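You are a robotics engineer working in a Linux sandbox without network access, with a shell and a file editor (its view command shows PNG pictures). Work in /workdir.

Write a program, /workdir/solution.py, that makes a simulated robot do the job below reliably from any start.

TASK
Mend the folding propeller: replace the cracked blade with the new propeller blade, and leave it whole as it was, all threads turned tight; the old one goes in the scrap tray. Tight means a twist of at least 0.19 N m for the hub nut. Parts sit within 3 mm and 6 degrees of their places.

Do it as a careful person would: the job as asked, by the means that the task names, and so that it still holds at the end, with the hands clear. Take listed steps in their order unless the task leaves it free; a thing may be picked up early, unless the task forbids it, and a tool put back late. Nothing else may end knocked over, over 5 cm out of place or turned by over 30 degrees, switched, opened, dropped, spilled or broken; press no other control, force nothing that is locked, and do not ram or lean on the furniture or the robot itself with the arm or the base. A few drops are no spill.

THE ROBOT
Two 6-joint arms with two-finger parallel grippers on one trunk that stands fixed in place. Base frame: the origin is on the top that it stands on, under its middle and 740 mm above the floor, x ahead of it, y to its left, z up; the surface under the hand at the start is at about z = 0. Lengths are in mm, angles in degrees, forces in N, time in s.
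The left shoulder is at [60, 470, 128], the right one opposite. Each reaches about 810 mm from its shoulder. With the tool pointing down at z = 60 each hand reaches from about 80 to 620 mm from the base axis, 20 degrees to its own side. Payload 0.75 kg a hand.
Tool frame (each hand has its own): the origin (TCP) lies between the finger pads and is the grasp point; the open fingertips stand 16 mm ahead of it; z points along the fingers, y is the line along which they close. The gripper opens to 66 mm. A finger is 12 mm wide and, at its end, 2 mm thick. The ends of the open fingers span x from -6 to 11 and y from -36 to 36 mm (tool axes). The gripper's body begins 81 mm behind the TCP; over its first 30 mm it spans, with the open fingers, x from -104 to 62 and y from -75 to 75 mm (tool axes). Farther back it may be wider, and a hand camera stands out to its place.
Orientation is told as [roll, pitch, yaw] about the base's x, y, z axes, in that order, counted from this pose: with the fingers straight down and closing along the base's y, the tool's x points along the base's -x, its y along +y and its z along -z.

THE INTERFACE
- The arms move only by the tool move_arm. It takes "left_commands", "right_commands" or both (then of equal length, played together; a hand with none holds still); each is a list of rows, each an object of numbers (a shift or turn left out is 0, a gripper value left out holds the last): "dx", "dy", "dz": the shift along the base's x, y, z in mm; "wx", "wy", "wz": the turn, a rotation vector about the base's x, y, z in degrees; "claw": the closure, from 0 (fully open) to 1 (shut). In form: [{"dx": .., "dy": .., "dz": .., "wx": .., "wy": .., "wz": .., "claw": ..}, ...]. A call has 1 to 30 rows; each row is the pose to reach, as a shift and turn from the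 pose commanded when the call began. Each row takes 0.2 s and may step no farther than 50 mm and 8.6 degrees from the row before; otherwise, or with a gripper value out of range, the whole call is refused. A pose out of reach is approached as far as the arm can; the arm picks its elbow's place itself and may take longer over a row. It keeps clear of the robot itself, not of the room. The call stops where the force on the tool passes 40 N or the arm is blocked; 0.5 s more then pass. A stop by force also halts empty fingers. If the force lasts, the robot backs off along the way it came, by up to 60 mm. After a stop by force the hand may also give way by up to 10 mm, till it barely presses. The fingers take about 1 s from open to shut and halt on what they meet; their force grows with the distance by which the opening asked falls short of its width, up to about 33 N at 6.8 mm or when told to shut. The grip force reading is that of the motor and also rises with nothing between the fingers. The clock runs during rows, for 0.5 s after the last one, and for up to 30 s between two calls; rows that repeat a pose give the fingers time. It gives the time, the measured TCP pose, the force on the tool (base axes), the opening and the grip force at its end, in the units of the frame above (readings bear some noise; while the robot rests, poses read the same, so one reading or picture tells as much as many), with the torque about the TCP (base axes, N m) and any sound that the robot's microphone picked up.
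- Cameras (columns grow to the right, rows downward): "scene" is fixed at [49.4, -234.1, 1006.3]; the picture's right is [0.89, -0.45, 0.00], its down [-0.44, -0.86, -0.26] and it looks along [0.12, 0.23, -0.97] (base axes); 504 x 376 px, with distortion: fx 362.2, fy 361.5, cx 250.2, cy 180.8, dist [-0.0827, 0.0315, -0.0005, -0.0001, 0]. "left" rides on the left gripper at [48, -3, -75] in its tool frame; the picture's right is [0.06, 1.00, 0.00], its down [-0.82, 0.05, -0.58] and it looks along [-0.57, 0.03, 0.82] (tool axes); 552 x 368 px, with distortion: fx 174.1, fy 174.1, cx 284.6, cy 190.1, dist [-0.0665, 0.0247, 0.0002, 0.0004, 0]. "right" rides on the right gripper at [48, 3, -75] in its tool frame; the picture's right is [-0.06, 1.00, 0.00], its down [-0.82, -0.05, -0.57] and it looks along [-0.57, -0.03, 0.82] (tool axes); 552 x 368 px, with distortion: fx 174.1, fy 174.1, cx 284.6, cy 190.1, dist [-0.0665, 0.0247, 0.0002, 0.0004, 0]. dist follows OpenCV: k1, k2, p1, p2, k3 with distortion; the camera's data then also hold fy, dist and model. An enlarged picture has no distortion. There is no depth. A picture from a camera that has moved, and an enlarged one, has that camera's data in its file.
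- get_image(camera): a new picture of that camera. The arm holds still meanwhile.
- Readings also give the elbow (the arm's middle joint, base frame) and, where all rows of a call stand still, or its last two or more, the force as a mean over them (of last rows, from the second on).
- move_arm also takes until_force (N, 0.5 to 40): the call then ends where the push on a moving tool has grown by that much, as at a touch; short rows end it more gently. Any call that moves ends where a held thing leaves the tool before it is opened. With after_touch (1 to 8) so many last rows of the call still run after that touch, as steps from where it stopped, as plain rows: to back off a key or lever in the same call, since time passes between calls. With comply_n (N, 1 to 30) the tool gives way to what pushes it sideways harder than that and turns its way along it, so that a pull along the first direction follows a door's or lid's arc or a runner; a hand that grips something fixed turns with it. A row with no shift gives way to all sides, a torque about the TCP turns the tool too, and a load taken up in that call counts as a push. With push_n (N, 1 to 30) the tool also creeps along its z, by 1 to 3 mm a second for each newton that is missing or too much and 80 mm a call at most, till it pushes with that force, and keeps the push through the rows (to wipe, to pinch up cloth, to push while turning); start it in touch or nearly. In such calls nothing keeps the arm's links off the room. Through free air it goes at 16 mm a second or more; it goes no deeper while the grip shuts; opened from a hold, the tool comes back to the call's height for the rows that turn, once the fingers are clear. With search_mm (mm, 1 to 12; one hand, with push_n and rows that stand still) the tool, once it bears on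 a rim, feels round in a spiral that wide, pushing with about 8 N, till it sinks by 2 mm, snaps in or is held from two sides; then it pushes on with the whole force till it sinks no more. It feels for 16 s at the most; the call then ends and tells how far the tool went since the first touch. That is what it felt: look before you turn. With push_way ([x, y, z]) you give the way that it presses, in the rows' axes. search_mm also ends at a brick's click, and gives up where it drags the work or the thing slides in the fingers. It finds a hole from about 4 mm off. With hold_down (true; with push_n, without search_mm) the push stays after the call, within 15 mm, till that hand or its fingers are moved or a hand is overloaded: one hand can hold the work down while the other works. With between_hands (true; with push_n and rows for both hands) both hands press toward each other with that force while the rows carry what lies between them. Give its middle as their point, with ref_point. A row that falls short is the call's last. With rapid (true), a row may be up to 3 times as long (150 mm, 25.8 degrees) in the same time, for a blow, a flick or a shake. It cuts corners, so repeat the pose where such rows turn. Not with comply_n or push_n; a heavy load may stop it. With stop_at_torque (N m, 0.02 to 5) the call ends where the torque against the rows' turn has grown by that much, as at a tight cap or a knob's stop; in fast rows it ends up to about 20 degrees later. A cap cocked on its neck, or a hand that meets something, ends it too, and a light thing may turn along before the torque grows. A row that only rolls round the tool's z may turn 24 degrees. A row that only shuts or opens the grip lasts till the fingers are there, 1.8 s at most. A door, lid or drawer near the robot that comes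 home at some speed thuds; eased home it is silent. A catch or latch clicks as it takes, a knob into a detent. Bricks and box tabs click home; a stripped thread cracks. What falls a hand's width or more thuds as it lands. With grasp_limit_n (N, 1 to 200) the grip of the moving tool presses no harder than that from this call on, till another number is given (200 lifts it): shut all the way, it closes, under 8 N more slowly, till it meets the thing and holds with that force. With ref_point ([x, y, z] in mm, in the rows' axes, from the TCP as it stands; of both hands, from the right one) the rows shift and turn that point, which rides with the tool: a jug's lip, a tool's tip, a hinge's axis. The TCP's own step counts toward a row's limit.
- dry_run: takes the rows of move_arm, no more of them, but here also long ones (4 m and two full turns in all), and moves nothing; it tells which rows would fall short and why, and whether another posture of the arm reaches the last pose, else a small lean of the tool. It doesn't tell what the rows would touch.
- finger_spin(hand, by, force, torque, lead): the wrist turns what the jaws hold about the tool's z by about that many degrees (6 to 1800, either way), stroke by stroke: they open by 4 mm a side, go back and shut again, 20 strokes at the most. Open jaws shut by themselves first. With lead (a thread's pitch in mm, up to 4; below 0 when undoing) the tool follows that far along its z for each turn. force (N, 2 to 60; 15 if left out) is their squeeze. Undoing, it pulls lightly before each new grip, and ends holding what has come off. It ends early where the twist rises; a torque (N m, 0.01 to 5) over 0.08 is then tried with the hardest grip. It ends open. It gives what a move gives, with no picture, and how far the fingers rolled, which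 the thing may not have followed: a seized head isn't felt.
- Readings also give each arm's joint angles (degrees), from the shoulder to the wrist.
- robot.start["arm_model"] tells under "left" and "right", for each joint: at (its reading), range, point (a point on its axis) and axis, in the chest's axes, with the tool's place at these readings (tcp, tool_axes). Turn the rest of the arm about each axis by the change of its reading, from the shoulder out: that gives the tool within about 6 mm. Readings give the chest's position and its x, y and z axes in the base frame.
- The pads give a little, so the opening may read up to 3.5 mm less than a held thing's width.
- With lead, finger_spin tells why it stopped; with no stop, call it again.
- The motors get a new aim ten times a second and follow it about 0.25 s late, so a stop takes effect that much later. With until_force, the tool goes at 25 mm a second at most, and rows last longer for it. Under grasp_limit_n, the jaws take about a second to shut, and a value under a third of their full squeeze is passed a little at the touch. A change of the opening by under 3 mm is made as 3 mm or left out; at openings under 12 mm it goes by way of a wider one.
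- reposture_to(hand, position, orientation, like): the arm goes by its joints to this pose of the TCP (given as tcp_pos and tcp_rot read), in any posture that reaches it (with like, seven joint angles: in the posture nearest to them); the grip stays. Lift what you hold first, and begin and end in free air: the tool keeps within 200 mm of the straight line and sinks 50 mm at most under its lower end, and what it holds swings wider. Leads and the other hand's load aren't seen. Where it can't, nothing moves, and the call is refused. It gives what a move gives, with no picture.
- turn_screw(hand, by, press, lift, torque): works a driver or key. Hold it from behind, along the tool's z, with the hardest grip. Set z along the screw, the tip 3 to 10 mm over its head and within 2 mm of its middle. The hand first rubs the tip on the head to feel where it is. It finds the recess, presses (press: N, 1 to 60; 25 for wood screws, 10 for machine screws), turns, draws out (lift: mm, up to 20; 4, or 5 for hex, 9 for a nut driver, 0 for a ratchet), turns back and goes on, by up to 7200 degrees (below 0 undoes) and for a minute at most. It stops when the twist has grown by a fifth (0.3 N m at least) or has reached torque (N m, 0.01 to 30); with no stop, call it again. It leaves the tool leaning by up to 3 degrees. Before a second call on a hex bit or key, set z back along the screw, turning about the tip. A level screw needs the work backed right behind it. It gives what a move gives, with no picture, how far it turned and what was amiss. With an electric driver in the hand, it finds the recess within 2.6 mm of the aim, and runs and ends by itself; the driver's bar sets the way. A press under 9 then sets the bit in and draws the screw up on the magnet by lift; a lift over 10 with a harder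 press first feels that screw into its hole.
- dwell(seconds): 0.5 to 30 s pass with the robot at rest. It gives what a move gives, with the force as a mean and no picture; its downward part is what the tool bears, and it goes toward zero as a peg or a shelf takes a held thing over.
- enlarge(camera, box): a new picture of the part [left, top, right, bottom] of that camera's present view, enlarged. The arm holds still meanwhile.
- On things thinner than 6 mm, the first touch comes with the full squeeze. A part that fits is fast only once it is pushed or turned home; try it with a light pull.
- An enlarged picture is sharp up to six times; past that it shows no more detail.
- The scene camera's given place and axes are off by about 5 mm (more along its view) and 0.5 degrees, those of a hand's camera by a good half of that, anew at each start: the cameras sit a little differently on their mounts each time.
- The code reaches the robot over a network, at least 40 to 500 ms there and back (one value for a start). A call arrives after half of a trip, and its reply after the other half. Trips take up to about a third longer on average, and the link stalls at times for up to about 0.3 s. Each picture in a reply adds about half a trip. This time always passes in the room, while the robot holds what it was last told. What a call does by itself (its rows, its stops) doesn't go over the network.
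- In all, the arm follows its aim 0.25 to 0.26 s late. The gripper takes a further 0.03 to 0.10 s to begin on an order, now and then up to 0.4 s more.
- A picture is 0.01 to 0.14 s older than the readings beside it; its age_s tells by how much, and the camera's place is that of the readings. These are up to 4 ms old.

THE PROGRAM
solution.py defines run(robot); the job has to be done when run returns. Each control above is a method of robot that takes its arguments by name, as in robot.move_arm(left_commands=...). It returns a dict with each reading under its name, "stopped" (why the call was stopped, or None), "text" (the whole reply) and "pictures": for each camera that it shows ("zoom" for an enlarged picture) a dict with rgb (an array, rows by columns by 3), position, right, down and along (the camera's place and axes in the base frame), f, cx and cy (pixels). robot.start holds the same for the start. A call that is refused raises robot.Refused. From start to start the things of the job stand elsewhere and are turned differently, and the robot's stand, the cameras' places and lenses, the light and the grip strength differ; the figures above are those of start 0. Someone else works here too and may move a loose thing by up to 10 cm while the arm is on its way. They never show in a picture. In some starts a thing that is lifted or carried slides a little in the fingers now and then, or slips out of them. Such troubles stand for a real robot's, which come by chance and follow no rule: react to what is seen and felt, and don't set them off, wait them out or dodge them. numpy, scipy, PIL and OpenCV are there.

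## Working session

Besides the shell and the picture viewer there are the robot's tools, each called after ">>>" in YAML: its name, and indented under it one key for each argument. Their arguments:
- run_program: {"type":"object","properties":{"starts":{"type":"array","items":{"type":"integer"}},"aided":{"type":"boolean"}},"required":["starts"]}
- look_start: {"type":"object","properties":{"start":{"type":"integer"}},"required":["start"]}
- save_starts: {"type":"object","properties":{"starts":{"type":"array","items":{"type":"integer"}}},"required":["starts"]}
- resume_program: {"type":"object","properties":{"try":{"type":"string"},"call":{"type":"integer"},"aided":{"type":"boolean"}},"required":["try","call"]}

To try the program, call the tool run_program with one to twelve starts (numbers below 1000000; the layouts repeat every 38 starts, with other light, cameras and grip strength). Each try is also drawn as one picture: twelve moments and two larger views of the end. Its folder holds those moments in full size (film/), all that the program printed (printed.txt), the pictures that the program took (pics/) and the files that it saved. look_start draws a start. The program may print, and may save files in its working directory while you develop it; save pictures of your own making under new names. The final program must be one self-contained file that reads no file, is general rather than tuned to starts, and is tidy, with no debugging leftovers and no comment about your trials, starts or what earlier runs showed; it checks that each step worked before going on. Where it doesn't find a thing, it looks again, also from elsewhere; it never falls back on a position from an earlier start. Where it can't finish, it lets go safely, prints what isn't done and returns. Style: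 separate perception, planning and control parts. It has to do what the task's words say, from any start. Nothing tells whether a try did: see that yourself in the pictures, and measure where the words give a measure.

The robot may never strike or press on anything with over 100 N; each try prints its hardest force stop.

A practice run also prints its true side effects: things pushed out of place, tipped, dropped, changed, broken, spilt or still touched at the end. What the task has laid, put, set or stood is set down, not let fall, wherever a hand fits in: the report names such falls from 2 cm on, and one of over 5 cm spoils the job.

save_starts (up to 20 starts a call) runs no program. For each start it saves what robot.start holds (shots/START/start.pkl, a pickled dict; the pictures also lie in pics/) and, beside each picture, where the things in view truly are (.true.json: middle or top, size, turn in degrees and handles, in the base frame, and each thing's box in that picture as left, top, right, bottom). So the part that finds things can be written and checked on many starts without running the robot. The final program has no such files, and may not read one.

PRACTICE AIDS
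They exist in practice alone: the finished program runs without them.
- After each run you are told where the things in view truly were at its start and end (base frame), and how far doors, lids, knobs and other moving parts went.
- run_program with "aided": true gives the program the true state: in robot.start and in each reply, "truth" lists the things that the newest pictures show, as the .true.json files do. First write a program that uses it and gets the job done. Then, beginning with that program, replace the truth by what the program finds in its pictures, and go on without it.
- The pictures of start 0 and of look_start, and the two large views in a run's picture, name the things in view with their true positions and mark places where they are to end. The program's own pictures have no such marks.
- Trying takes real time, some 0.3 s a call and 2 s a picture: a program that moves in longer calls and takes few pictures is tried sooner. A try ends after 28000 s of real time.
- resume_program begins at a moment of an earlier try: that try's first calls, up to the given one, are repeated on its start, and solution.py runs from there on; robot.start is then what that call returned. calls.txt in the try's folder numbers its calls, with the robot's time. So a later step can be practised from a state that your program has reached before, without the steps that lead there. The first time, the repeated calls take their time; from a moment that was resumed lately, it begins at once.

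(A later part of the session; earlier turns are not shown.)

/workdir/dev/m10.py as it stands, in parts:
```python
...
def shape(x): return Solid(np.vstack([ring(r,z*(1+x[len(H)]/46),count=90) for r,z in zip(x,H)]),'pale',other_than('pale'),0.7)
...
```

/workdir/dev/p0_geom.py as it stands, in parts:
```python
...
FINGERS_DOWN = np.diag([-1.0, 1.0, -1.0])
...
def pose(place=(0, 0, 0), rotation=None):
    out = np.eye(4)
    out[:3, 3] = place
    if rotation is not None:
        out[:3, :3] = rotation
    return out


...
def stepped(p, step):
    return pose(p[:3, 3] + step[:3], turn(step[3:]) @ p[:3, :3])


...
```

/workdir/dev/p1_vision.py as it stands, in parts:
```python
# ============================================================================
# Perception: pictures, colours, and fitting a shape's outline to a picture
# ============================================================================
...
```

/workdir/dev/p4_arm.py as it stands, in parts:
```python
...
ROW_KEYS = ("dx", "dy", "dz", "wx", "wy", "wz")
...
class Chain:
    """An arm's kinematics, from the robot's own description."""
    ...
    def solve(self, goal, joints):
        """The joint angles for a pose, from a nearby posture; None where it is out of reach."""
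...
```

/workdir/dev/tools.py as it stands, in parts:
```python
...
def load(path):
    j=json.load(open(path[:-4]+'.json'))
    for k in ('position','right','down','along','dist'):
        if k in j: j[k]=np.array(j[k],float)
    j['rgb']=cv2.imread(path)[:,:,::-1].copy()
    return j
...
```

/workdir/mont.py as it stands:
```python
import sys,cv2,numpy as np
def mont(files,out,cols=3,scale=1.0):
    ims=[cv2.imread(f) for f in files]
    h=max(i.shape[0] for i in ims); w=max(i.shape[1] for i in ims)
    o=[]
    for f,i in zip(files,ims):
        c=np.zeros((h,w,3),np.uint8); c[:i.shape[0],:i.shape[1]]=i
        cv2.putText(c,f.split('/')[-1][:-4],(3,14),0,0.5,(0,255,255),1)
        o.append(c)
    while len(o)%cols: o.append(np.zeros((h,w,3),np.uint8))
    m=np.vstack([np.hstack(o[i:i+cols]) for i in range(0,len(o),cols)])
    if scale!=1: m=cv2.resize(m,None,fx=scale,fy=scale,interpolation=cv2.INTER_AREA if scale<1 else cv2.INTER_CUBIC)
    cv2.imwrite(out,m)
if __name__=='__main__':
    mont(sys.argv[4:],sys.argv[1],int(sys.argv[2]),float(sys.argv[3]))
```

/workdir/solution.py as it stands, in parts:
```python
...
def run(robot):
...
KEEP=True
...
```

>>> run_program:
  starts: [3,34,8,28]
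  aided: true

```text
start 3: the program ran to its end; ended at 243 s after 161 calls; force stops 0; side effects: blade worn is still touched; picture: runs/018_start3/film.png
truly, at the start (base frame, mm): propeller blade middle [269.0, 372.0, 28.0], turned -5.0 degrees; propeller blade middle [215.0, 153.0, 49.0], turned 90.0 degrees; clamp bar middle [215.0, 50.0, 57.0], turned -90.0 degrees; spinner middle [215.0, 50.0, 85.0], turned -90.0 degrees; cracked blade middle [215.0, -53.0, 49.0], turned -90.0 degrees; scrap tray top [247.0, -273.0, 4.0], turned -72.0 degrees; blade rest middle [267.0, 372.0, 12.0], turned -95.0 degrees; leaflet middle [549.0, 48.0, 133.0], turned -94.0 degrees; scrap tray middle [247.0, -273.0, 14.0], turned -72.0 degrees; parts bin middle [550.0, 390.0, 30.0], turned -90.0 degrees; copper link middle [-20.0, -150.0, 8.0], turned -90.0 degrees; parts bin middle [550.0, 560.0, 30.0], turned -90.0 degrees
truly, at the end (base frame, mm): propeller blade middle [269.0, 372.0, 28.0], turned -5.0 degrees; propeller blade middle [215.0, 153.0, 49.0], turned 90.0 degrees; clamp bar middle [123.0, -26.0, 5.0], turned -90.0 degrees; hub nut middle [308.0, 50.0, 8.0], turned 9.0 degrees; spinner middle [125.0, 53.0, 23.0], turned -90.0 degrees; cracked blade middle [242.0, -276.0, 118.0], turned -163.0 degrees; scrap tray top [247.0, -273.0, 4.0], turned -72.0 degrees; scrap tray middle [247.0, -273.0, 14.0], turned -72.0 degrees; blade rest middle [267.0, 372.0, 12.0], turned -95.0 degrees; field case middle [570.0, -380.0, 38.0], turned -90.0 degrees; parts bin middle [550.0, 390.0, 30.0], turned -90.0 degrees; parts bin middle [550.0, 560.0, 30.0], turned -90.0 degrees; copper link middle [-20.0, -150.0, 8.0], turned -90.0 degrees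; leaflet middle [549.0, 48.0, 133.0], turned -94.0 degrees
Traceback (most recent call last):
  File "solution.py", line 1408, in run
    step()
    ~~~~^^
  File "solution.py", line 1363, in scrap
    raise Trouble("the scrap tray is not where it was")
<run_path>.Trouble: the scrap tray is not where it was

start 34: the program ran to its end; ended at 256 s after 149 calls; force stops 0; side effects: blade worn is still touched; picture: runs/018_start34/film.png
truly, at the start (base frame, mm): propeller blade middle [241.0, 245.0, 28.0], turned -23.0 degrees; propeller blade middle [215.0, 53.0, 49.0], turned 90.0 degrees; clamp bar middle [215.0, -50.0, 57.0], turned -90.0 degrees; spinner middle [215.0, -50.0, 85.0], turned -90.0 degrees; cracked blade middle [215.0, -153.0, 49.0], turned -90.0 degrees; scrap tray top [297.0, -372.0, 4.0], turned -82.0 degrees; leaflet middle [545.0, -57.0, 133.0], turned -80.0 degrees; blade rest middle [240.0, 245.0, 12.0], turned -113.0 degrees; scrap tray middle [297.0, -372.0, 14.0], turned -82.0 degrees; parts bin middle [550.0, 290.0, 30.0], turned -90.0 degrees; copper link middle [-20.0, -250.0, 8.0], turned -90.0 degrees
truly, at the end (base frame, mm): propeller blade middle [241.0, 245.0, 28.0], turned -23.0 degrees; propeller blade middle [215.0, 53.0, 49.0], turned 90.0 degrees; clamp bar middle [124.0, -131.0, 5.0], turned -90.0 degrees; hub nut middle [126.0, -49.0, 8.0], turned -47.0 degrees; spinner middle [303.0, -53.0, 23.0], turned -90.0 degrees; cracked blade middle [290.0, -380.0, 118.0], turned -174.0 degrees; scrap tray top [297.0, -372.0, 4.0], turned -82.0 degrees; scrap tray middle [297.0, -372.0, 14.0], turned -82.0 degrees; field case middle [570.0, -480.0, 38.0], turned -90.0 degrees; leaflet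 middle [545.0, -57.0, 133.0], turned -80.0 degrees; blade rest middle [240.0, 245.0, 12.0], turned -113.0 degrees; parts bin middle [550.0, 290.0, 30.0], turned -90.0 degrees; copper link middle [-20.0, -250.0, 8.0], turned -90.0 degrees
Traceback (most recent call last):
  File "solution.py", line 1408, in run
    step()
    ~~~~^^
  File "solution.py", line 1363, in scrap
    raise Trouble("the scrap tray is not where it was")
<run_path>.Trouble: the scrap tray is not where it was

start 8: the program ran to its end; ended at 845 s after 713 calls; force stops 0; side effects: blade nut is still touched; picture: runs/018_start8/film.png
truly, at the start (base frame, mm): propeller blade middle [102.0, 305.0, 28.0], turned 17.0 degrees; propeller blade middle [115.0, 103.0, 49.0], turned 90.0 degrees; clamp bar middle [115.0, 0.0, 57.0], turned -90.0 degrees; spinner middle [115.0, 0.0, 85.0], turned -90.0 degrees; cracked blade middle [115.0, -103.0, 49.0], turned -90.0 degrees; scrap tray top [231.0, 6.0, 4.0], turned -167.0 degrees; field case middle [470.0, -430.0, 38.0], turned -90.0 degrees; parts bin middle [450.0, 340.0, 30.0], turned -90.0 degrees; parts bin middle [450.0, 510.0, 30.0], turned -90.0 degrees; blade rest middle [101.0, 304.0, 12.0], turned -73.0 degrees; leaflet middle [452.0, 7.0, 133.0], turned -81.0 degrees
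truly, at the end (base frame, mm): propeller blade middle [115.0, -102.0, 49.0], turned -90.0 degrees; propeller blade middle [115.0, 103.0, 49.0], turned 90.0 degrees; clamp bar middle [115.0, 0.0, 58.0], turned -90.0 degrees; hub nut middle [113.0, 1.0, 100.0], turned 74.0 degrees; spinner middle [210.0, 179.0, 23.0], turned -90.0 degrees; cracked blade middle [232.0, 5.0, 8.0], turned -76.0 degrees; scrap tray top [231.0, 5.0, 4.0], turned -167.0 degrees; scrap tray middle [231.0, 5.0, 14.0], turned -167.0 degrees; field case middle [470.0, -430.0, 38.0], turned -90.0 degrees; blade rest middle [101.0, 304.0, 12.0], turned -73.0 degrees; copper link middle [-120.0, -200.0, 8.0], turned -90.0 degrees; leaflet middle [452.0, 7.0, 133.0], turned -81.0 degrees
Traceback (most recent call last):
  File "solution.py", line 1408, in run
    step()
    ~~~~^^
  File "solution.py", line 1398, in <lambda>
    ("nut on", lambda: self.fit_part(bench.nut)),
                       ~~~~~~~~~~~~~^^^^^^^^^^^
  File "solution.py", line 1382, in fit_part
    hand.slide_on(height - (15 if part is bench.spinner else 2))
    ~~~~~~~~~~~~~^^^^^^^^^^^^^^^^^^^^^^^^^^^^^^^^^^^^^^^^^^^^^^^
  File "solution.py", line 1196, in slide_on
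    raise Trouble(f"the {part.name} does not go on")
<run_path>.Trouble: the hub nut does not go on

start 28: the program ran to its end; ended at 228 s after 160 calls; force stops 0; side effects: blade worn is still touched; picture: runs/018_start28/film.png
truly, at the start (base frame, mm): propeller blade middle [263.0, 398.0, 28.0], turned -18.0 degrees; propeller blade middle [215.0, 203.0, 49.0], turned 90.0 degrees; clamp bar middle [215.0, 100.0, 57.0], turned -90.0 degrees; spinner middle [215.0, 100.0, 85.0], turned -90.0 degrees; cracked blade middle [215.0, -3.0, 49.0], turned -90.0 degrees; scrap tray top [195.0, -254.0, 4.0], turned -64.0 degrees; field case middle [570.0, -330.0, 38.0], turned -90.0 degrees; blade rest middle [261.0, 399.0, 12.0], turned -108.0 degrees; scrap tray middle [195.0, -254.0, 14.0], turned -64.0 degrees; leaflet middle [403.0, 84.0, 133.0], turned -85.0 degrees; parts bin middle [550.0, 440.0, 30.0], turned -90.0 degrees; parts bin middle [550.0, 610.0, 30.0], turned -90.0 degrees
truly, at the end (base frame, mm): propeller blade middle [263.0, 398.0, 28.0], turned -18.0 degrees; propeller blade middle [215.0, 203.0, 49.0], turned 90.0 degrees; clamp bar middle [124.0, 179.0, 5.0], turned -90.0 degrees; hub nut middle [124.0, 19.0, 8.0], turned -72.0 degrees; spinner middle [125.0, 98.0, 23.0], turned -90.0 degrees; cracked blade middle [188.0, -257.0, 119.0], turned -154.0 degrees; scrap tray top [195.0, -254.0, 4.0], turned -64.0 degrees; scrap tray middle [195.0, -254.0, 14.0], turned -64.0 degrees; blade rest middle [261.0, 399.0, 12.0], turned -108.0 degrees; copper link middle [-20.0, -100.0, 8.0], turned -90.0 degrees; parts bin middle [550.0, 440.0, 30.0], turned -90.0 degrees; leaflet middle [403.0, 84.0, 133.0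], turned -85.0 degrees; field case middle [570.0, -330.0, 38.0], turned -90.0 degrees; parts bin middle [550.0, 610.0, 30.0], turned -90.0 degrees
Traceback (most recent call last):
  File "solution.py", line 1408, in run
    step()
    ~~~~^^
  File "solution.py", line 1363, in scrap
    raise Trouble("the scrap tray is not where it was")
<run_path>.Trouble: the scrap tray is not where it was
```

```bash
cd /workdir; awk '/===== scrap/,0' runs/018_start8/log.txt | cut -c1-210 | head -150; grep "tray" runs/018_start{3,34,28}/log.txt | cut -c1-200;  python3 mont.py /tmp/m.png 3 1 $(for k in 3 34 28; do ls runs/018_start$k/v*tray.png | tail -1; done) 
```

```text
#147 ===== scrap 245.40
#149 tray 0.77 [222.   0.  20.   0.   0. 104.]
#149 tray fit [229.21  -7.57  -6.38   0.66  -0.47 103.61] 0.67 158
#149 grip cracked blade left [20.5  0.  17.5  0.   0.   0. ] 0.00
#152 bearing [-1.24  0.58 -0.28 -0.12  0.04  0.11] 0.90 458 [0.08 0.13 0.26 0.18 0.15 0.06]
#155 bearing [-0.21  0.07 -0.21 -0.09 -0.07 -0.03] 0.88 662 [0.04 0.07 0.08 0.11 0.07 0.04]
#161 shut on cracked blade left [129.84 -44.24  62.83  -0.26  -0.5  -90.02] F [1.1, -7.6, 0.1] T [0.15, -0.06, 0.04] w 16.40 g 33.20 t 269.80
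#162 lifted left [129.94 -44.22  82.07  -0.08  -0.6  -90.04] F [0.0, 0.3, -7.7] T [-0.32, 0.07, 0.05] w 16.40 g 32.40 t 272.30
#164 load cracked blade [19.4   0.01 18.49 -0.7  -0.04 -0.08] [-1.5   0.01  0.83 -0.44 -0.54 -0.06] 0.69 202 [0.07 0.05 0.21 0.49 0.46 0.16]
#164 bearing [-0.04 -0.37  0.6  -0.1   0.1  -0.05] 0.99 560 [0.04 0.11 0.07 0.18 0.07 0.04]
#166 tray 0.46 [245.21  12.43  20.     0.     0.   108.  ]
#166 tray fit [240.26  10.77  -0.84   0.08  -0.2  103.37] 0.83 86
#169 load cracked blade [19.57  0.06 17.9  -0.73  0.22 -0.06] [ 0.17  0.05 -0.59 -0.03  0.26  0.02] 0.67 195 [0.04 0.03 0.13 0.31 0.61 0.61]
#171 down left [229.53  66.67  22.83  -0.63  -0.62 -76.41] F [3.4, -1.2, 13.8] T [0.38, 0.12, 0.04] w 16.40 g 32.50 t 283.80
#174 ===== blade on 287.90
#176 find new blade [0.72, 0.72, 0.46]
#176    fit [ 25.58 276.07  22.54   0.96   0.07  17.07] 0.77 189
#176    fit [ 167.89  322.75   23.45   -0.92    0.16 -161.18] 0.47 117
#176    fit [ 168.2   322.87   23.38   -0.91    0.19 -161.1 ] 0.47 117
#176    fit [ 25.57 276.08  22.56   0.96   0.07  17.07] 0.76 188
#179 find new blade [0.93, 0.93, 0.92, 0.91, 0.54, 0.47]
#179    fit [ 30.73 282.41  21.8    0.1   -0.7   17.64] 0.96 236
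#179    fit [ 30.33 281.53  19.23  -0.08  -2.03  18.02] 0.94 233
#179    fit [ 173.55  325.63   21.61   -0.46    0.24 -163.53] 0.57 148
#179    fit [ 172.61  324.88   12.55    1.04   -1.48 -162.86] 0.44 115
#179    fit [ 173.58  325.63   21.67   -0.47    0.25 -163.54] 0.57 149
#179    fit [ 172.83  324.94   13.46    1.11   -1.58 -163.  ] 0.46 120
#179    fit [ 30.73 282.41  21.79   0.1   -0.71  17.64] 0.96 236
#179    fit [ 30.33 281.53  19.23  -0.08  -2.03  18.02] 0.94 233
#179 grip new blade left [20.5  0.  17.5  0.   0.   0. ] 0.00
#182 find new blade [0.92, 0.9, 0.89, 0.88, 0.54, 0.44]
#182    fit [ 32.24 278.29  21.91  -0.22  -0.03  17.41] 1.00 261
#182    fit [ 32.07 278.27  23.5   -0.32   0.53  17.4 ] 1.00 261
#182    fit [ 179.36  324.79    9.84    0.01   -1.12 -162.91] 0.37 97
#182    fit [ 171.19  321.47   19.28   -0.11   -1.35 -162.91] 0.38 100
#182    fit [ 179.36  324.77    9.85    0.     -1.13 -162.92] 0.37 97
#182    fit [ 173.12  320.48   18.46   -0.4    -1.28 -163.97] 0.45 118
#182    fit [ 32.24 278.29  21.91  -0.22  -0.03  17.41] 1.00 261
#182    fit [ 32.07 278.27  23.51  -0.32   0.54  17.39] 1.00 261
#186 close new blade [ 32.98 279.3   23.56  -0.46   0.56  17.32] [ 0.74  1.01  1.65 -0.41  0.49 -0.09] 0.99 366 [0.04 0.03 0.21 0.32 0.15 0.05]
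#193 shut on new blade left [ 52.92 286.36  41.5   -0.56   0.57  17.26] F [-0.6, -0.2, -0.9] T [-0.27, 0.07, 0.01] w 17.20 g 32.60 t 326.00
#196 load new blade [21.13 -0.15 18.13 -0.15 -0.16 -0.37] [ 0.17 -0.15 -0.03 -0.05 -0.14 -0.31] 0.95 279 [0.03 0.03 0.13 0.29 0.09 0.05]
#199 load new blade [21.08 -0.25 18.48 -0.2  -0.5  -0.58] [-0.05 -0.1   0.35 -0.06 -0.34 -0.22] 0.70 207 [0.05 0.04 0.19 0.44 0.41 0.14]
#199 bearing [-0.05  0.38 -0.67  0.09 -0.06 -0.03] 0.98 568 [0.04 0.15 0.1  0.22 0.08 0.05]
#202 load new blade [21.18 -0.24 18.29 -0.46 -0.41 -0.53] [ 0.1   0.02 -0.19 -0.26  0.09  0.05] 0.61 180 [0.07 0.05 0.21 0.48 0.33 0.11]
#202 bearing [ 0.12 -0.18  0.09  0.01  0.    0.03] 0.98 550 [0.04 0.12 0.07 0.18 0.07 0.04]
#210 load new blade [21.03 -0.33 18.44  0.44 -0.54 -0.69] [-0.15 -0.09  0.15  0.9  -0.14 -0.15] 0.64 189 [0.07 0.05 0.21 0.48 0.4  0.14]
#210 bearing [-0.17 -0.08  0.43 -0.07 -0.01 -0.02] 0.98 552 [0.04 0.12 0.07 0.19 0.07 0.04]
#210 line up [ 2.47 -1.83 -2.01 -0.2  -1.25  0.05]
#216 load new blade [20.93 -0.41 18.53  1.12 -0.65 -0.77] [-0.1  -0.09  0.08  0.68 -0.11 -0.08] 0.65 192 [0.06 0.05 0.21 0.49 0.39 0.13]
#216 bearing [-0.05  0.07  0.13 -0.04  0.   -0.  ] 0.96 537 [0.04 0.12 0.07 0.18 0.07 0.04]
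#216 line up [ 2.57 -1.86  0.1   0.02 -1.05 -0.02]
#220 load new blade [20.88 -0.44 18.56  1.44 -0.72 -0.82] [-0.05 -0.03  0.03  0.32 -0.08 -0.04] 0.62 184 [0.07 0.05 0.22 0.51 0.48 0.17]
#220 bearing [-0.09  0.14 -0.28 -0.03  0.05  0.02] 0.96 537 [0.04 0.12 0.07 0.18 0.07 0.04]
#220 line up [ 2.64 -1.8  -0.24  0.14 -0.73 -0.08]
#228 load new blade [20.92 -0.45 18.29  1.64 -1.75 -1.2 ] [ 0.04 -0.01 -0.26  0.18 -1.03 -0.38] 0.61 180 [0.08 0.05 0.22 0.49 0.86 0.29]
#228 bearing [ 0.5  -0.1   0.21 -0.01  0.02  0.02] 0.95 533 [0.04 0.12 0.07 0.19 0.07 0.04]
#228 line up [ 2.39 -3.05 -0.04  1.05 -0.62 -0.72]
#231 load new blade [21.06 -0.39 17.45  1.09  1.74 -0.73] [ 0.14  0.06 -0.84 -0.49  3.49  0.48] 0.57 167 [0.07 0.05 0.21 0.5  0.53 0.19]
#231 bearing [-0.12 -0.11 -0.14  0.07 -0.05  0.01] 0.95 533 [0.04 0.11 0.07 0.17 0.07 0.04]
#231 slid left [124.41 -44.3   75.41   1.7    1.84 -91.04] F [-1.4, 21.0, 3.3] T [-0.04, 0.08, 0.06] w 17.20 g 32.80 t 364.60
#231    miss [ 2.57 -0.8  -3.64 -3.55  0.64  0.28]
#237 load new blade [21.13 -0.4  16.71  0.87  3.68 -0.79] [ 0.06 -0.01 -0.75 -0.19  1.95 -0.05] 0.60 176 [0.07 0.05 0.21 0.54 0.58 0.21]
#237 bearing [-0.24 -0.02  0.36 -0.08  0.07 -0.05] 0.97 542 [0.04 0.11 0.07 0.18 0.07 0.04]
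#237 line up [ 2.72 -1.95 -1.33 -2.21 -0.53  0.08]
#245 load new blade [21.14 -0.32 16.36  0.37  4.61 -0.69] [ 0.01  0.08 -0.34 -0.49  0.93  0.13] 0.57 165 [0.08 0.05 0.2  0.52 0.78 0.29]
#245 bearing [ 0.19 -0.04 -0.39 -0.    0.08  0.04] 0.97 543 [0.04 0.11 0.07 0.17 0.07 0.04]
#245 line up [ 2.02 -1.56 -0.79 -0.7   0.43  0.22]
#253 load new blade [21.08 -0.31 16.51  0.35  4.73 -0.63] [-0.07  0.01  0.14 -0.02  0.12  0.07] 0.58 170 [0.08 0.06 0.22 0.56 0.65 0.25]
#253 bearing [-0.14 -0.16  0.23 -0.    0.08 -0.02] 0.97 544 [0.04 0.11 0.07 0.17 0.07 0.04]
#253 line up [ 2.43 -0.19 -1.04 -0.16 -0.65 -0.15]
#261 load new blade [21.16 -0.27 16.11  0.07  5.46 -0.61] [ 0.08  0.04 -0.39 -0.27  0.73  0.04] 0.53 155 [0.08 0.05 0.21 0.5  0.92 0.35]
#261 bearing [ 0.08  0.07 -0.2   0.03 -0.05 -0.01] 0.98 547 [0.04 0.11 0.07 0.17 0.07 0.04]
#261 line up [ 2.02 -2.44  0.16 -0.88 -0.38  0.09]
#264 load new blade [21.04 -0.26 14.13 -0.3  10.19 -0.69] [-0.12  0.01 -1.98 -0.32  4.74 -0.03] 0.58 169 [0.1  0.05 0.23 0.57 1.83 0.9 ]
#264 bearing [ 0.09 -0.12 -0.23 -0.03  0.07  0.  ] 0.96 531 [0.04 0.11 0.06 0.16 0.07 0.04]
#264 slid left [127.47 -42.48  72.07   0.23  -5.71 -90.6 ] F [0.2, -6.9, 4.2] T [0.31, -0.09, 0.01] w 17.10 g 33.00 t 395.50
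#264    miss [ 0.02 -0.55 -0.91 -4.48  0.46 -0.11]
#265 deep left [129.91 -42.61  63.03   0.05 -10.4  -90.61] F [1.5, -20.7, -0.5] T [0.32, -0.07, 0.0] w 17.10 g 32.40 t 398.90
#265    miss [-2.36  0.97 -2.33  0.21  0.22 -0.08]
#270 bearing [-0.05  0.    0.34  0.06  0.09 -0.04] 0.94 553 [0.04 0.11 0.08 0.16 0.07 0.04]
#270 seat new blade 45.00 [-0.03  0.03 -0.63 -0.67  0.18 -0.27] 0.65 243
#270 seated 44.37
#270 ===== bar on 402.90
#273 find clamp bar [0.89, 0.62, 0.58]
#273    fit [ 32.65 166.01  -0.59   0.1   -0.21  90.01] 1.00 202
#277 close clamp bar [ 33.39 165.76  -0.73  -0.04   0.11 -90.  ] [ 0.74 -0.25 -0.14 -0.1  -0.06 -0.  ] 0.91 369 [0.09 0.06 0.19 0.4  0.67 0.07]
#281 shut on clamp bar left [ 33.77 161.41  17.11   0.01  -0.12 -89.79] F [-0.7, -2.5, 0.2] T [0.27, -0.03, -0.02] w 23.20 g 33.00 t 420.20
#284 load clamp bar [ 2.83  0.08 17.7  -0.05  0.3   0.26] [-1.56  0.08 -0.13 -0.1   0.07  0.06] 0.78 249 [0.04 0.07 0.11 0.51 0.23 0.05]
#287 load clamp bar [ 2.93  0.06 17.65 -0.05  0.77  0.27] [ 0.1  -0.03 -0.05 -0.    0.47  0.01] 0.73 233 [0.04 0.06 0.13 0.49 0.29 0.05]
#287 bearing [ 1.24 -0.22  0.05  0.15 -0.36 -0.05] 0.78 339 [0.05 0.15 0.17 0.17 0.11 0.06]
#290 load clamp bar [ 2.92  0.07 17.61 -0.1   0.67  0.29] [-0.01  0.01 -0.04 -0.06 -0.1   0.02] 0.72 230 [0.04 0.06 0.13 0.5  0.29 0.05]
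#290 bearing [ 0.31  0.13 -0.17  0.1   0.02  0.03] 0.80 381 [0.05 0.13 0.14 0.17 0.1  0.06]
#298 load clamp bar [ 2.93  0.07 17.7  -0.16  0.87  0.3 ] [ 0.01 -0.    0.09 -0.05  0.2   0.01] 0.78 245 [0.04 0.06 0.12 0.48 0.27 0.05]
#298 bearing [ 0.03 -0.22  0.2   0.05  0.    0.06] 0.79 356 [0.05 0.13 0.14 0.16 0.1  0.06]
#298 line up [ 2.65 -1.35 -0.75 -0.76 -0.07  0.19]
#306 load clamp bar [ 2.9   0.09 17.63 -0.12  0.67  0.3 ] [-0.03  0.02 -0.07  0.03 -0.2  -0.  ] 0.76 230 [0.04 0.07 0.13 0.52 0.3  0.05]
#306 bearing [-0.05 -0.1   0.05 -0.03 -0.06 -0.  ] 0.76 351 [0.05 0.13 0.15 0.16 0.1  0.06]
#306 line up [ 2.08 -3.48 -1.04 -0.93  0.25  0.08]
#314 load clamp bar [ 2.9   0.09 17.66 -0.13  0.74  0.31] [-0.01 -0.    0.03 -0.01  0.06  0.02] 0.78 236 [0.04 0.06 0.12 0.5  0.27 0.05]
#314 bearing [ 0.01  0.22 -0.16 -0.02 -0.   -0.05] 0.75 353 [0.05 0.13 0.15 0.17 0.1  0.06]
#314 line up [ 2.13 -3.51  1.28 -0.62  0.25  0.03]
#322 load clamp bar [ 2.91  0.09 17.73 -0.21  0.87  0.33] [ 0.01 -0.    0.07 -0.08  0.14  0.01] 0.76 243 [0.04 0.07 0.12 0.51 0.26 0.05]
#322 bearing [-0.21  0.15 -0.04 -0.03  0.11 -0.01] 0.79 358 [0.05 0.13 0.14 0.17 0.1  0.07]
#322 line up [ 3.69 -0.67 -0.24  0.04 -0.11  0.02]
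#325 load clamp bar [ 2.92  0.08 17.75 -0.15  0.91  0.3 ] [ 0.01 -0.01  0.02  0.07  0.04 -0.02] 0.76 243 [0.04 0.06 0.11 0.49 0.25 0.05]
#325 bearing [ 0.12 -0.41  0.02  0.13  0.01  0.05] 0.77 360 [0.05 0.13 0.13 0.17 0.1  0.07]
#325 slid left [124.08   0.89 103.09  -0.22  -1.35 -89.67] F [-0.7, -5.7, 19.3] T [0.41, 0.16, 0.12] w 23.10 g 32.80 t 461.60
#325    miss [ 3.42 -0.89 -4.28  0.44 -0.07 -0.02]
#335 load clamp bar [ 2.89  0.08 17.7  -0.13  0.93  0.33] [-0.03 -0.   -0.05  0.02  0.02  0.02] 0.80 247 [0.04 0.06 0.11 0.48 0.25 0.05]
#335 bearing [-0.03  0.13 -0.09 -0.11 -0.05 -0.01] 0.79 369 [0.05 0.13 0.14 0.17 0.1  0.06]
#335 line up [ 1.84 -2.23  1.09 -0.08  0.11  0.57]
#343 load clamp bar [ 2.86  0.05 17.66  0.16  0.8   0.32] [-0.03 -0.03 -0.04  0.28 -0.13 -0.01] 0.75 239 [0.04 0.07 0.12 0.51 0.28 0.05]
#343 bearing [ 0.26 -0.17  0.09  0.03  0.05 -0.02] 0.79 369 [0.05 0.14 0.14 0.18 0.1  0.06]
#343 line up [ 1.5  -1.52 -1.91  0.21 -0.16 -0.18]
#351 load clamp bar [ 2.85  0.08 17.67 -0.07  0.81  0.34] [-0.01  0.04  0.   -0.23  0.01  0.02] 0.80 242 [0.04 0.07 0.12 0.53 0.26 0.05]
#351 bearing [-0.21 -0.03  0.09  0.03 -0.08  0.03] 0.79 370 [0.05 0.12 0.14 0.15 0.1  0.06]
#351 line up [ 2.16 -2.61  1.84 -0.54 -0.14 -0.01]
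#359 load clamp bar [ 2.84  0.06 17.62  0.02  0.72  0.34] [-0.01 -0.02 -0.05  0.1  -0.09 -0.  ] 0.77 240 [0.04 0.07 0.12 0.51 0.27 0.05]
#359 bearing [-0.17  0.34  0.18 -0.03 -0.01 -0.02] 0.78 364 [0.05 0.13 0.15 0.16 0.1  0.06]
#359 line up [ 1.97 -2.29 -1.81 -0.26 -0.1  -0.43]
#362 load clamp bar [ 2.79  0.03 17.51  0.13  0.46  0.36] [-0.05 -0.03 -0.1   0.11 -0.26  0.02] 0.77 234 [0.04 0.07 0.12 0.51 0.28 0.05]
#362 bearing [ 0.18 -0.02 -0.47 -0.03  0.   -0.01] 0.79 371 [0.05 0.12 0.14 0.16 0.1  0.06]
#362 slid left [125.1    2.86 103.11  -0.01  -0.79 -89.64] F [-1.4, 4.0, 15.1] T [0.43, 0.03, 0.07] w 23.10 g 32.90 t 496.40
#362    miss [ 2.38 -2.91 -4.56  0.33 -0.14 -0.  ]
#372 load clamp bar [ 2.83  0.08 17.66 -0.03  0.82  0.32] [ 0.05  0.04  0.15 -0.17  0.36 -0.03] 0.78 238 [0.04 0.06 0.12 0.49 0.27 0.05]
#372 bearing [-0.24 -0.14  0.09  0.03  0.03  0.01] 0.78 360 [0.05 0.13 0.14 0.16 0.1  0.06]
#372 line up [ 3.62 -1.86 -0.84  0.26  0.35 -0.05]
#380 load clamp bar [ 2.81  0.08 17.65 -0.12  0.74  0.34] [-0.02  0.   -0.01 -0.09 -0.09  0.02] 0.74 236 [0.04 0.06 0.12 0.49 0.27 0.05]
#380 bearing [ 0.23 -0.18  0.25 -0.02  0.04 -0.05] 0.78 367 [0.05 0.14 0.14 0.18 0.1  0.06]
#380 line up [ 2.06 -0.73 -1.16  0.66 -0.22  0.09]
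#388 load clamp bar [ 2.82  0.05 17.67 -0.01  0.81  0.34] [ 0.01 -0.03  0.02  0.11  0.08 -0.  ] 0.75 239 [0.04 0.06 0.12 0.5  0.27 0.05]
#388 bearing [ 0.07  0.27 -0.2   0.07  0.01  0.08] 0.78 356 [0.05 0.13 0.14 0.16 0.1  0.06]
#388 line up [ 2.95 -0.55 -0.22  0.35 -0.37 -0.08]
#396 load clamp bar [ 2.79  0.06 17.61 -0.01  0.75  0.35] [-0.03  0.01 -0.06  0.   -0.07  0.01] 0.78 238 [0.04 0.07 0.12 0.52 0.26 0.05]
#396 bearing [ 0.13  0.04 -0.19 -0.12 -0.06 -0.04] 0.78 360 [0.05 0.13 0.14 0.16 0.1  0.06]
#396 line up [ 1.96 -1.95 -0.34  0.11 -0.29 -0.22]
#399 load clamp bar [ 2.8   0.06 17.63 -0.01  0.74  0.34] [ 0.01  0.    0.02 -0.   -0.01 -0.02] 0.78 234 [0.04 0.06 0.12 0.49 0.26 0.05]
#399 bearing [-0.23 -0.38  0.21  0.05  0.04  0.01] 0.79 374 [0.05 0.12 0.14 0.16 0.1  0.06]
#399 slid left [126.1    2.63 103.08   0.02  -1.06 -89.67] F [0.1, 4.6, 9.9] T [0.21, 0.18, 0.02] w 23.10 g 32.90 t 530.80
#399    miss [ 1.35 -2.6  -4.41  0.32  0.03  0.01]
#405 load clamp bar [ 2.78  0.05 17.64 -0.04  0.66  0.36] [-0.02 -0.01  0.01 -0.03 -0.08  0.02] 0.74 235 [0.04 0.07 0.12 0.52 0.28 0.05]
#405 bearing [0.04 0.38 0.2  0.01 0.   0.01] 0.79 375 [0.05 0.13 0.14 0.18 0.1  0.06]
#405 line up [ 2.81 -2.29 -0.2   0.41  0.48  0.09]
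#413 load clamp bar [ 2.8   0.08 17.68 -0.08  0.75  0.34] [ 0.02  0.02  0.04 -0.04  0.09 -0.02] 0.75 239 [0.04 0.06 0.12 0.5  0.26 0.05]
#413 bearing [ 0.04  0.06 -0.36 -0.   -0.   -0.03] 0.78 360 [0.05 0.13 0.14 0.17 0.1  0.06]
#413 line up [ 2.47 -1.53 -1.35  0.79 -0.51 -0.47]
#421 load clamp bar [ 2.79  0.09 17.62 -0.18  0.67  0.34] [-0.02  0.02 -0.06 -0.1  -0.08  0.  ] 0.77 236 [0.04 0.06 0.12 0.49 0.28 0.05]
#421 bearing [-0.06  0.36  0.01 -0.12 -0.06  0.04] 0.79 359 [0.05 0.13 0.14 0.16 0.1  0.07]
#421 line up [ 2.45 -3.3   1.96 -0.1  -0.52 -0.03]
runs/018_start3/log.txt:#142 tray 0.94 [ 246. -260.   20.    0.    0.   20.]
runs/018_start3/log.txt:#142 tray fit [ 251.59 -263.39  -20.19   -0.14    1.34   16.17] 0.90 211
runs/018_start3/log.txt:#161 tray 0.14 [ 331.59 -239.39   20.      0.      0.    152.  ]
runs/018_start3/log.txt:    raise Trouble("the scrap tray is not where it was")
runs/018_start3/log.txt:<run_path>.Trouble: the scrap tray is not where it was
runs/018_start34/log.txt:#132 tray 0.67 [ 290. -360.   20.    0.    0.    8.]
runs/018_start34/log.txt:#132 tray fit [ 293.79 -370.53   -8.17    2.05    1.63    6.83] 0.87 205
runs/018_start34/log.txt:#149 tray 0.21 [ 361.79 -346.53   20.      0.      0.     12.  ]
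runs/018_start34/log.txt:    raise Trouble("the scrap tray is not where it was")
runs/018_start34/log.txt:<run_path>.Trouble: the scrap tray is not where it was
runs/018_start28/log.txt:#140 tray 0.48 [ 190. -248.   20.    0.    0.   28.]
runs/018_start28/log.txt:#140 tray fit [ 193.45 -248.94   -2.19    0.02    1.07   26.34] 0.47 111
runs/018_start28/log.txt:#160 tray 0.11 [ 285.45 -216.94   20.      0.      0.    152.  ]
runs/018_start28/log.txt:    raise Trouble("the scrap tray is not where it was")
runs/018_start28/log.txt:<run_path>.Trouble: the scrap tray is not where it was
```

```bash
cd /workdir; cat > dev/j.py <<'E'
exec(open('/workdir/dev/lib.py').read())
D,side,a,b=sys.argv[1],sys.argv[2],int(sys.argv[3]),int(sys.argv[4])
R=pickle.load(open(f'runs/{D}/rec.pkl','rb')); s=R[0][2]
c=Chain(s['arm_model'][side],np.array(s['chest position']))
def rp(r): return pose(r[side+'_tcp_pos'],Rotation.from_euler('xyz',r[side+'_tcp_rot'],degrees=True).as_matrix()@FINGERS_DOWN)
aim=None
for i,(n,kw,r) in enumerate(R[:b+1]):
    if n=='reposture_to' and kw['hand']==side: aim=pose(kw['position'],Rotation.from_euler('xyz',kw['orientation'],degrees=True).as_matrix()@FINGERS_DOWN)
    if n=='move_arm' and side+'_commands' in kw:
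        rows=kw[side+'_commands']; aim=stepped(aim,np.array([rows[-1].get(k,0) for k in ROW_KEYS]))
        if i>=a:
            j=c.solve(rp(r),np.array(r[side+'_joint angles'])[c.used]); ja=c.solve(aim,j)
            print(i,len(rows),'j',j,'aim-j',ja-j,'pos',r[side+'_tcp_pos'],'F',r[side+'_force'],[l for l in r['text'].split('\n') if not l.startswith(('left','right','chest','time'))])
E
python3 dev/j.py 018_start8 left 285 325 | cut -c1-330
cat > dev/pic.py <<'E'
import pickle,sys,cv2,numpy as np
out=[]
for a in sys.argv[1:]:
    D,n=a.split(':'); R=pickle.load(open(f'/workdir/runs/{D}/rec.pkl','rb'))
    for n in n.split(','):
        for k,v in R[int(n)][2]['pictures'].items():
            im=cv2.imdecode(np.frombuffer(v['rgb'],np.uint8),1)[:,:,::-1]; c=np.zeros((376,560,3),np.uint8); c[:im.shape[0],:im.shape[1]]=im[:376,:560]
            cv2.putText(c,f'{D} {n} {k}',(3,14),0,0.5,(0,255,255),1); out.append(c)
while len(out)%3: out.append(np.zeros_like(out[0]))
cv2.imwrite('/tmp/m.png',np.vstack([np.hstack(out[i:i+3]) for i in range(0,len(out),3)]))
E
python3 dev/pic.py 018_start3:161 018_start34:149 018_start28:160 018_start8:166,297,298
```

```text
285 17 j [85.13 25.67 75.71 -3.32 78.01 -6.24] aim-j [ 0.07 -0.36  0.22  0.12 -0.12 -0.05] pos [111.8, -7.3, 114.1] F [1.5, -2.4, 4.9] []
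288 2 j [84.84 25.65 77.62 -2.77 75.74 -6.93] aim-j [-0.19 -1.01  0.12  0.27 -0.09 -0.17] pos [112.2, -6.3, 104.4] F [0.4, -8.0, 4.3] []
291 3 j [84.4  25.87 77.41 -2.25 75.78 -7.5 ] aim-j [-0.03 -0.52 -0.3  -0.05 -0.66  0.26] pos [114.2, -6.8, 103.6] F [-2.9, 16.5, -1.3] []
292 1 j [84.55 25.87 77.35 -2.25 76.56 -6.88] aim-j [ 0.3  -2.35 -0.25 -0.06 -0.15  0.31] pos [112.7, -4.5, 103.8] F [1.5, 1.3, -4.5] []
293 1 j [84.63 25.88 77.19 -1.75 76.06 -7.2 ] aim-j [ 0.23 -2.47 -0.09  0.02 -0.18 -0.08] pos [110.6, -7.2, 104.5] F [2.0, -11.1, -1.9] []
294 1 j [84.79 25.85 77.23 -2.31 76.41 -6.51] aim-j [ 0.06 -2.44 -0.13  0.08  0.26 -0.13] pos [111.0, -5.8, 104.6] F [1.3, -6.6, -4.0] []
295 1 j [84.84 25.8  77.27 -2.56 76.79 -6.72] aim-j [ 0.01 -2.39 -0.17 -0.04 -0.12 -0.21] pos [111.3, -4.3, 104.9] F [1.0, 0.1, -5.0] []
296 1 j [84.8  25.75 77.27 -2.5  76.32 -7.06] aim-j [ 0.06 -2.34 -0.17 -0.22 -0.35  0.13] pos [111.6, -5.9, 105.3] F [1.0, -7.3, -2.4] []
299 1 j [84.86 25.74 77.26 -3.24 75.58 -6.38] aim-j [-0.01 -2.33 -0.16 -0.13 -0.31  0.38] pos [113.8, -8.4, 105.6] F [0.3, -5.9, -3.7] []
300 1 j [84.89 25.71 77.24 -2.83 76.57 -6.7 ] aim-j [-0.04 -2.3  -0.14  0.42  0.08 -0.17] pos [111.9, -5.2, 105.8] F [0.2, -5.6, -3.8] []
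301 1 j [84.92 25.69 77.44 -2.48 76.03 -6.73] aim-j [-0.07 -2.29  0.11  0.17 -0.24 -0.15] pos [110.5, -6.3, 104.9] F [1.1, -18.0, 1.1] []
302 1 j [84.91 25.69 77.44 -2.6  76.12 -6.42] aim-j [-0.06 -2.29  0.11 -0.15  0.3   0.16] pos [111.0, -5.9, 104.9] F [0.6, -13.0, -1.7] []
303 1 j [84.88 25.61 77.5  -2.72 76.32 -6.73] aim-j [-0.02 -2.2   0.04 -0.19  0.11 -0.06] pos [111.6, -4.9, 105.3] F [0.6, -11.0, -2.9] []
304 1 j [84.86 25.59 77.43 -2.86 76.69 -6.73] aim-j [-0.01 -2.18  0.11 -0.06 -0.94 -0.06] pos [112.1, -3.9, 105.8] F [-0.7, 2.4, -4.8] []
307 1 j [84.86 25.51 77.93 -3.14 75.06 -6.28] aim-j [-0.01 -2.1   0.5  -0.2  -0.56  0.35] pos [113.3, -7.2, 104.1] F [1.6, -15.6, 2.2] []
308 1 j [84.87 25.54 78.15 -2.81 75.53 -6.68] aim-j [-0.02 -2.13  0.28  0.31  0.05 -0.19] pos [111.9, -4.6, 102.6] F [0.7, -13.5, -1.1] []
309 1 j [84.89 25.51 76.93 -2.41 76.23 -6.68] aim-j [-0.04 -2.1  -0.08  0.04 -0.35 -0.19] pos [110.7, -8.0, 109.1] F [-0.6, 5.2, -5.7] []
310 1 j [84.83 25.49 76.9  -2.45 75.84 -7.12] aim-j [ 0.03 -2.08  0.99 -0.34 -0.66  0.25] pos [111.5, -9.4, 109.4] F [1.4, -12.3, 2.5] []
311 1 j [84.86 25.44 77.84 -2.85 75.53 -6.68] aim-j [-0.   -2.04  0.94 -0.08 -0.34  0.27] pos [112.3, -6.1, 105.0] F [1.4, -11.3, 1.2] []
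312 1 j [84.82 25.49 78.04 -2.81 75.79 -6.74] aim-j [ 0.03 -2.08  0.74  0.32 -0.05 -0.16] pos [112.3, -4.2, 103.6] F [1.8, -12.5, 1.0] []
315 1 j [84.85 25.47 77.95 -3.28 75.37 -6.18] aim-j [ 0.01 -2.06  0.43 -0.12 -1.09  0.25] pos [113.8, -6.0, 104.3] F [0.9, 6.5, -3.3] []
316 1 j [84.85 25.41 77.98 -2.88 75.63 -6.59] aim-j [ 0.01 -2.    0.41  0.42 -0.27 -0.26] pos [112.4, -5.1, 104.6] F [-0.6, -2.3, -2.8] []
317 1 j [84.87 25.42 77.95 -2.33 75.4  -6.99] aim-j [-0.02 -2.01  0.43  0.12 -0.66  0.03] pos [110.4, -6.2, 104.6] F [0.2, 1.8, -1.9] []
318 1 j [84.88 25.4  77.95 -2.44 75.42 -6.56] aim-j [-0.03 -1.99  0.43 -0.19 -0.05  0.21] pos [110.7, -6.1, 104.8] F [0.4, -3.3, -2.2] []
319 1 j [84.84 25.34 78.01 -2.79 75.77 -6.73] aim-j [ 0.02 -1.93  0.37 -0.1  -0.26 -0.14] pos [112.1, -4.5, 105.0] F [0.0, 1.7, -3.5] []
320 1 j [84.91 25.36 77.94 -2.42 75.35 -6.72] aim-j [-0.06 -1.95  0.44  0.08 -0.64 -0.14] pos [110.4, -6.4, 105.1] F [0.0, -6.0, 0.0] []
323 9 j [84.85 25.02 79.17 -2.35 73.86 -6.84] aim-j [-0.38  0.58  0.75 -0.18 -0.66 -0.37] pos [110.6, -5.9, 101.7] F [-0.7, -5.7, 19.3] []
```

View /tmp/m.png

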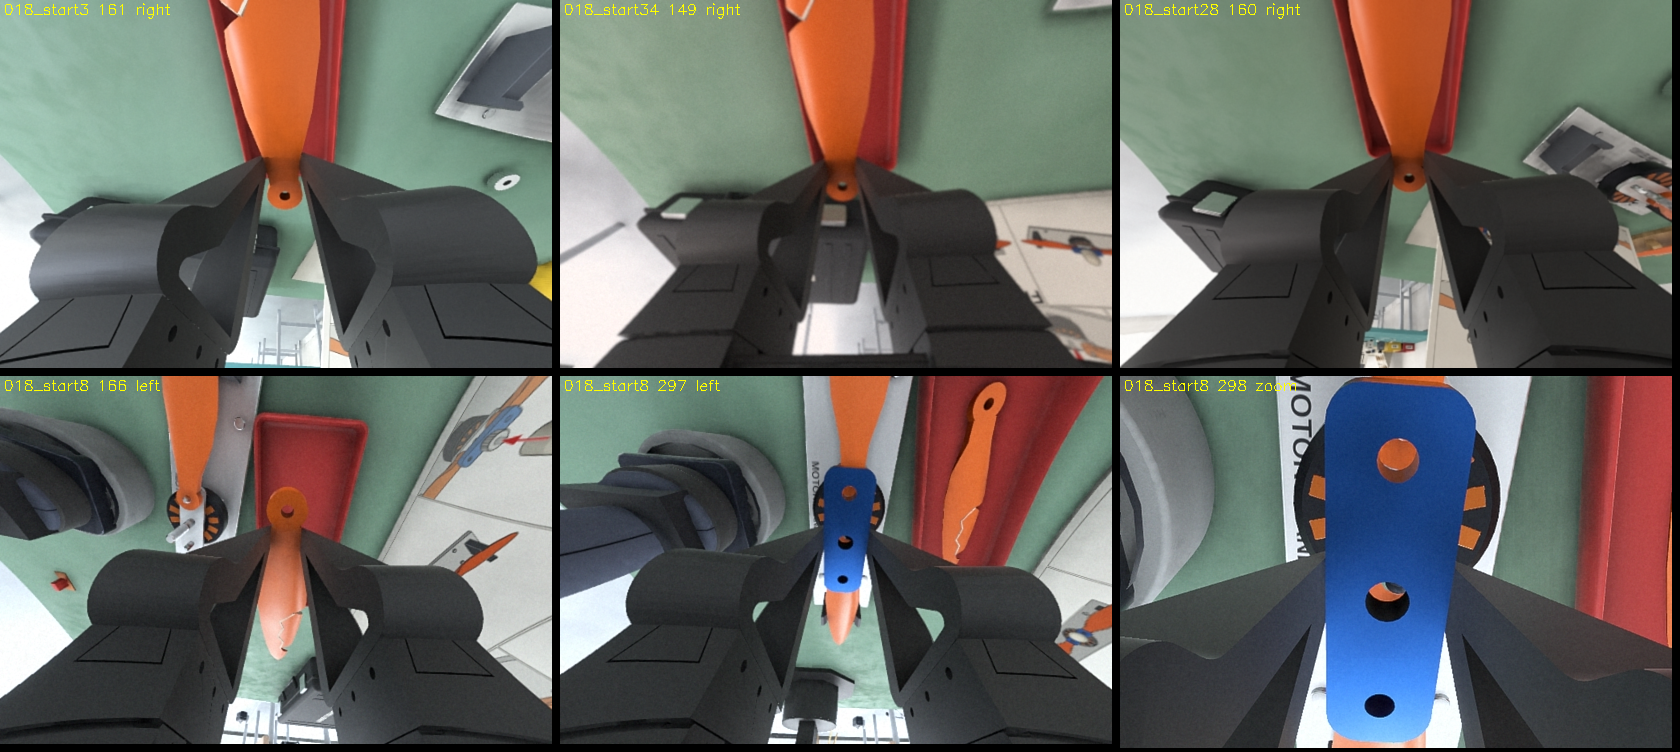

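```bash
mkdir -p /tmp/rp; cd /workdir; cat > dev/replay.py <<'E'
# usage: replay.py RUN upto [solution] [hookfile]
import sys,os
os.makedirs('/tmp/rp',exist_ok=True); os.chdir('/tmp/rp')
RUN,N=sys.argv[1],int(sys.argv[2])
src=sys.argv[3] if len(sys.argv)>3 and sys.argv[3]!='-' else f'/workdir/runs/{RUN}/solution.py'
exec(compile(open(src).read(),src,'exec'))
REPLAY=(RUN,N); KEEP=False
class End(BaseException): pass
class Stub:
    class Refused(Exception): pass
    start=None
    def __getattr__(s,n):
        def f(**k): raise End()
        return f
def done(): pass
if len(sys.argv)>4: exec(open(sys.argv[4]).read())
try: run(Stub())
except End: pass
E
cat > /tmp/hook.py <<'E'
_f=fewest_joints
def fewest_joints(slopes,miss):
    s=_f(slopes,miss)
    if _N[0]>=291: print(_N[0],'miss',miss,'step',s,'res',slopes@s-miss); 
    if _N[0]==299: print(slopes)
    return s
E
time python3 dev/replay.py 018_start8 304 - /tmp/hook.py
```

```text
291 miss [-6.34  2.72  1.9  -0.24 -0.39  0.31] step [ 0.28 -0.14  0.    0.    0.4   0.53] res [ 0.01 -0.08  0.05  0.56  0.45 -0.01]
292 miss [-2.11 -3.44  1.47 -1.15 -0.54 -0.27] step [ 0.   -0.11  0.    0.27 -0.32 -0.28] res [ 0.1  -0.08  0.05  0.57  0.79  0.01]
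293 miss [ 3.02  4.11  0.27 -0.25 -1.02  0.08] step [ 0.    0.    0.   -0.4   0.37  0.15] res [ 0.08 -0.1  -0.28  0.78  0.61 -0.01]
294 miss [ 1.87  0.12  0.19 -0.8  -0.4  -0.41] step [ 0.    0.    0.   -0.2   0.   -0.29] res [-0.01  0.14 -0.2   0.83  0.16 -0.01]
295 miss [ 1.15 -4.01 -0.29 -1.29 -0.16 -0.01] step [ 0.    0.    0.   -0.06 -0.45  0.  ] res [ 0.   -0.1   0.24  0.74  0.01 -0.  ]
298 miss [ 6.63 -3.37 -1.26 -0.95 -0.09  0.24] step [ 0.    0.    0.   -0.65 -0.45  0.33] res [-0.1  -0.07  1.22  0.5  -0.78 -0.01]
299 miss [-6.42  7.21 -1.31 -0.13  0.93 -0.29] step [ 0.    0.    0.    0.59  0.83 -0.36] res [-0.02 -0.14  1.25  1.07 -0.09  0.01]
[[-20.54  -0.23  -1.72  -9.16  -1.29  -0.12]
 [ -3.     1.67  12.27  -1.26   9.4    0.  ]
 [  0.   -13.84  -8.52  -0.07  -0.02  -0.  ]
 [  0.     1.24   1.24  -0.17   1.24  -0.02]
 [  0.     0.17   0.17   1.21   0.17   0.02]
 [ -1.25   0.    -0.     0.28   0.01   1.25]]
300 miss [-0.8  -1.19 -1.87 -1.23  0.28  0.04] step [ 0.    0.    0.22  0.11 -0.41  0.  ] res [-0.02 -0.13 -0.04  0.97 -0.18 -0.01]
301 miss [ 2.74  2.06 -0.4  -0.72 -0.08  0.01] step [ 0.    0.    0.   -0.32  0.16  0.08] res [-0.04 -0.13  0.41  0.98 -0.27 -0.  ]
302 miss [ 1.51  0.91 -0.39 -0.87  0.04 -0.36] step [ 0.    0.    0.   -0.17  0.   -0.25] res [ 0.05 -0.7   0.39  0.9  -0.24  0.01]
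303 miss [ 0.04 -1.81 -1.05 -1.1   0.16  0.03] step [ 0.   0.   0.   0.  -0.2  0. ] res [ 0.23 -0.09  1.03  0.85 -0.2  -0.03]
real	0m24.827s
user	0m24.749s
sys	0m0.156s
```

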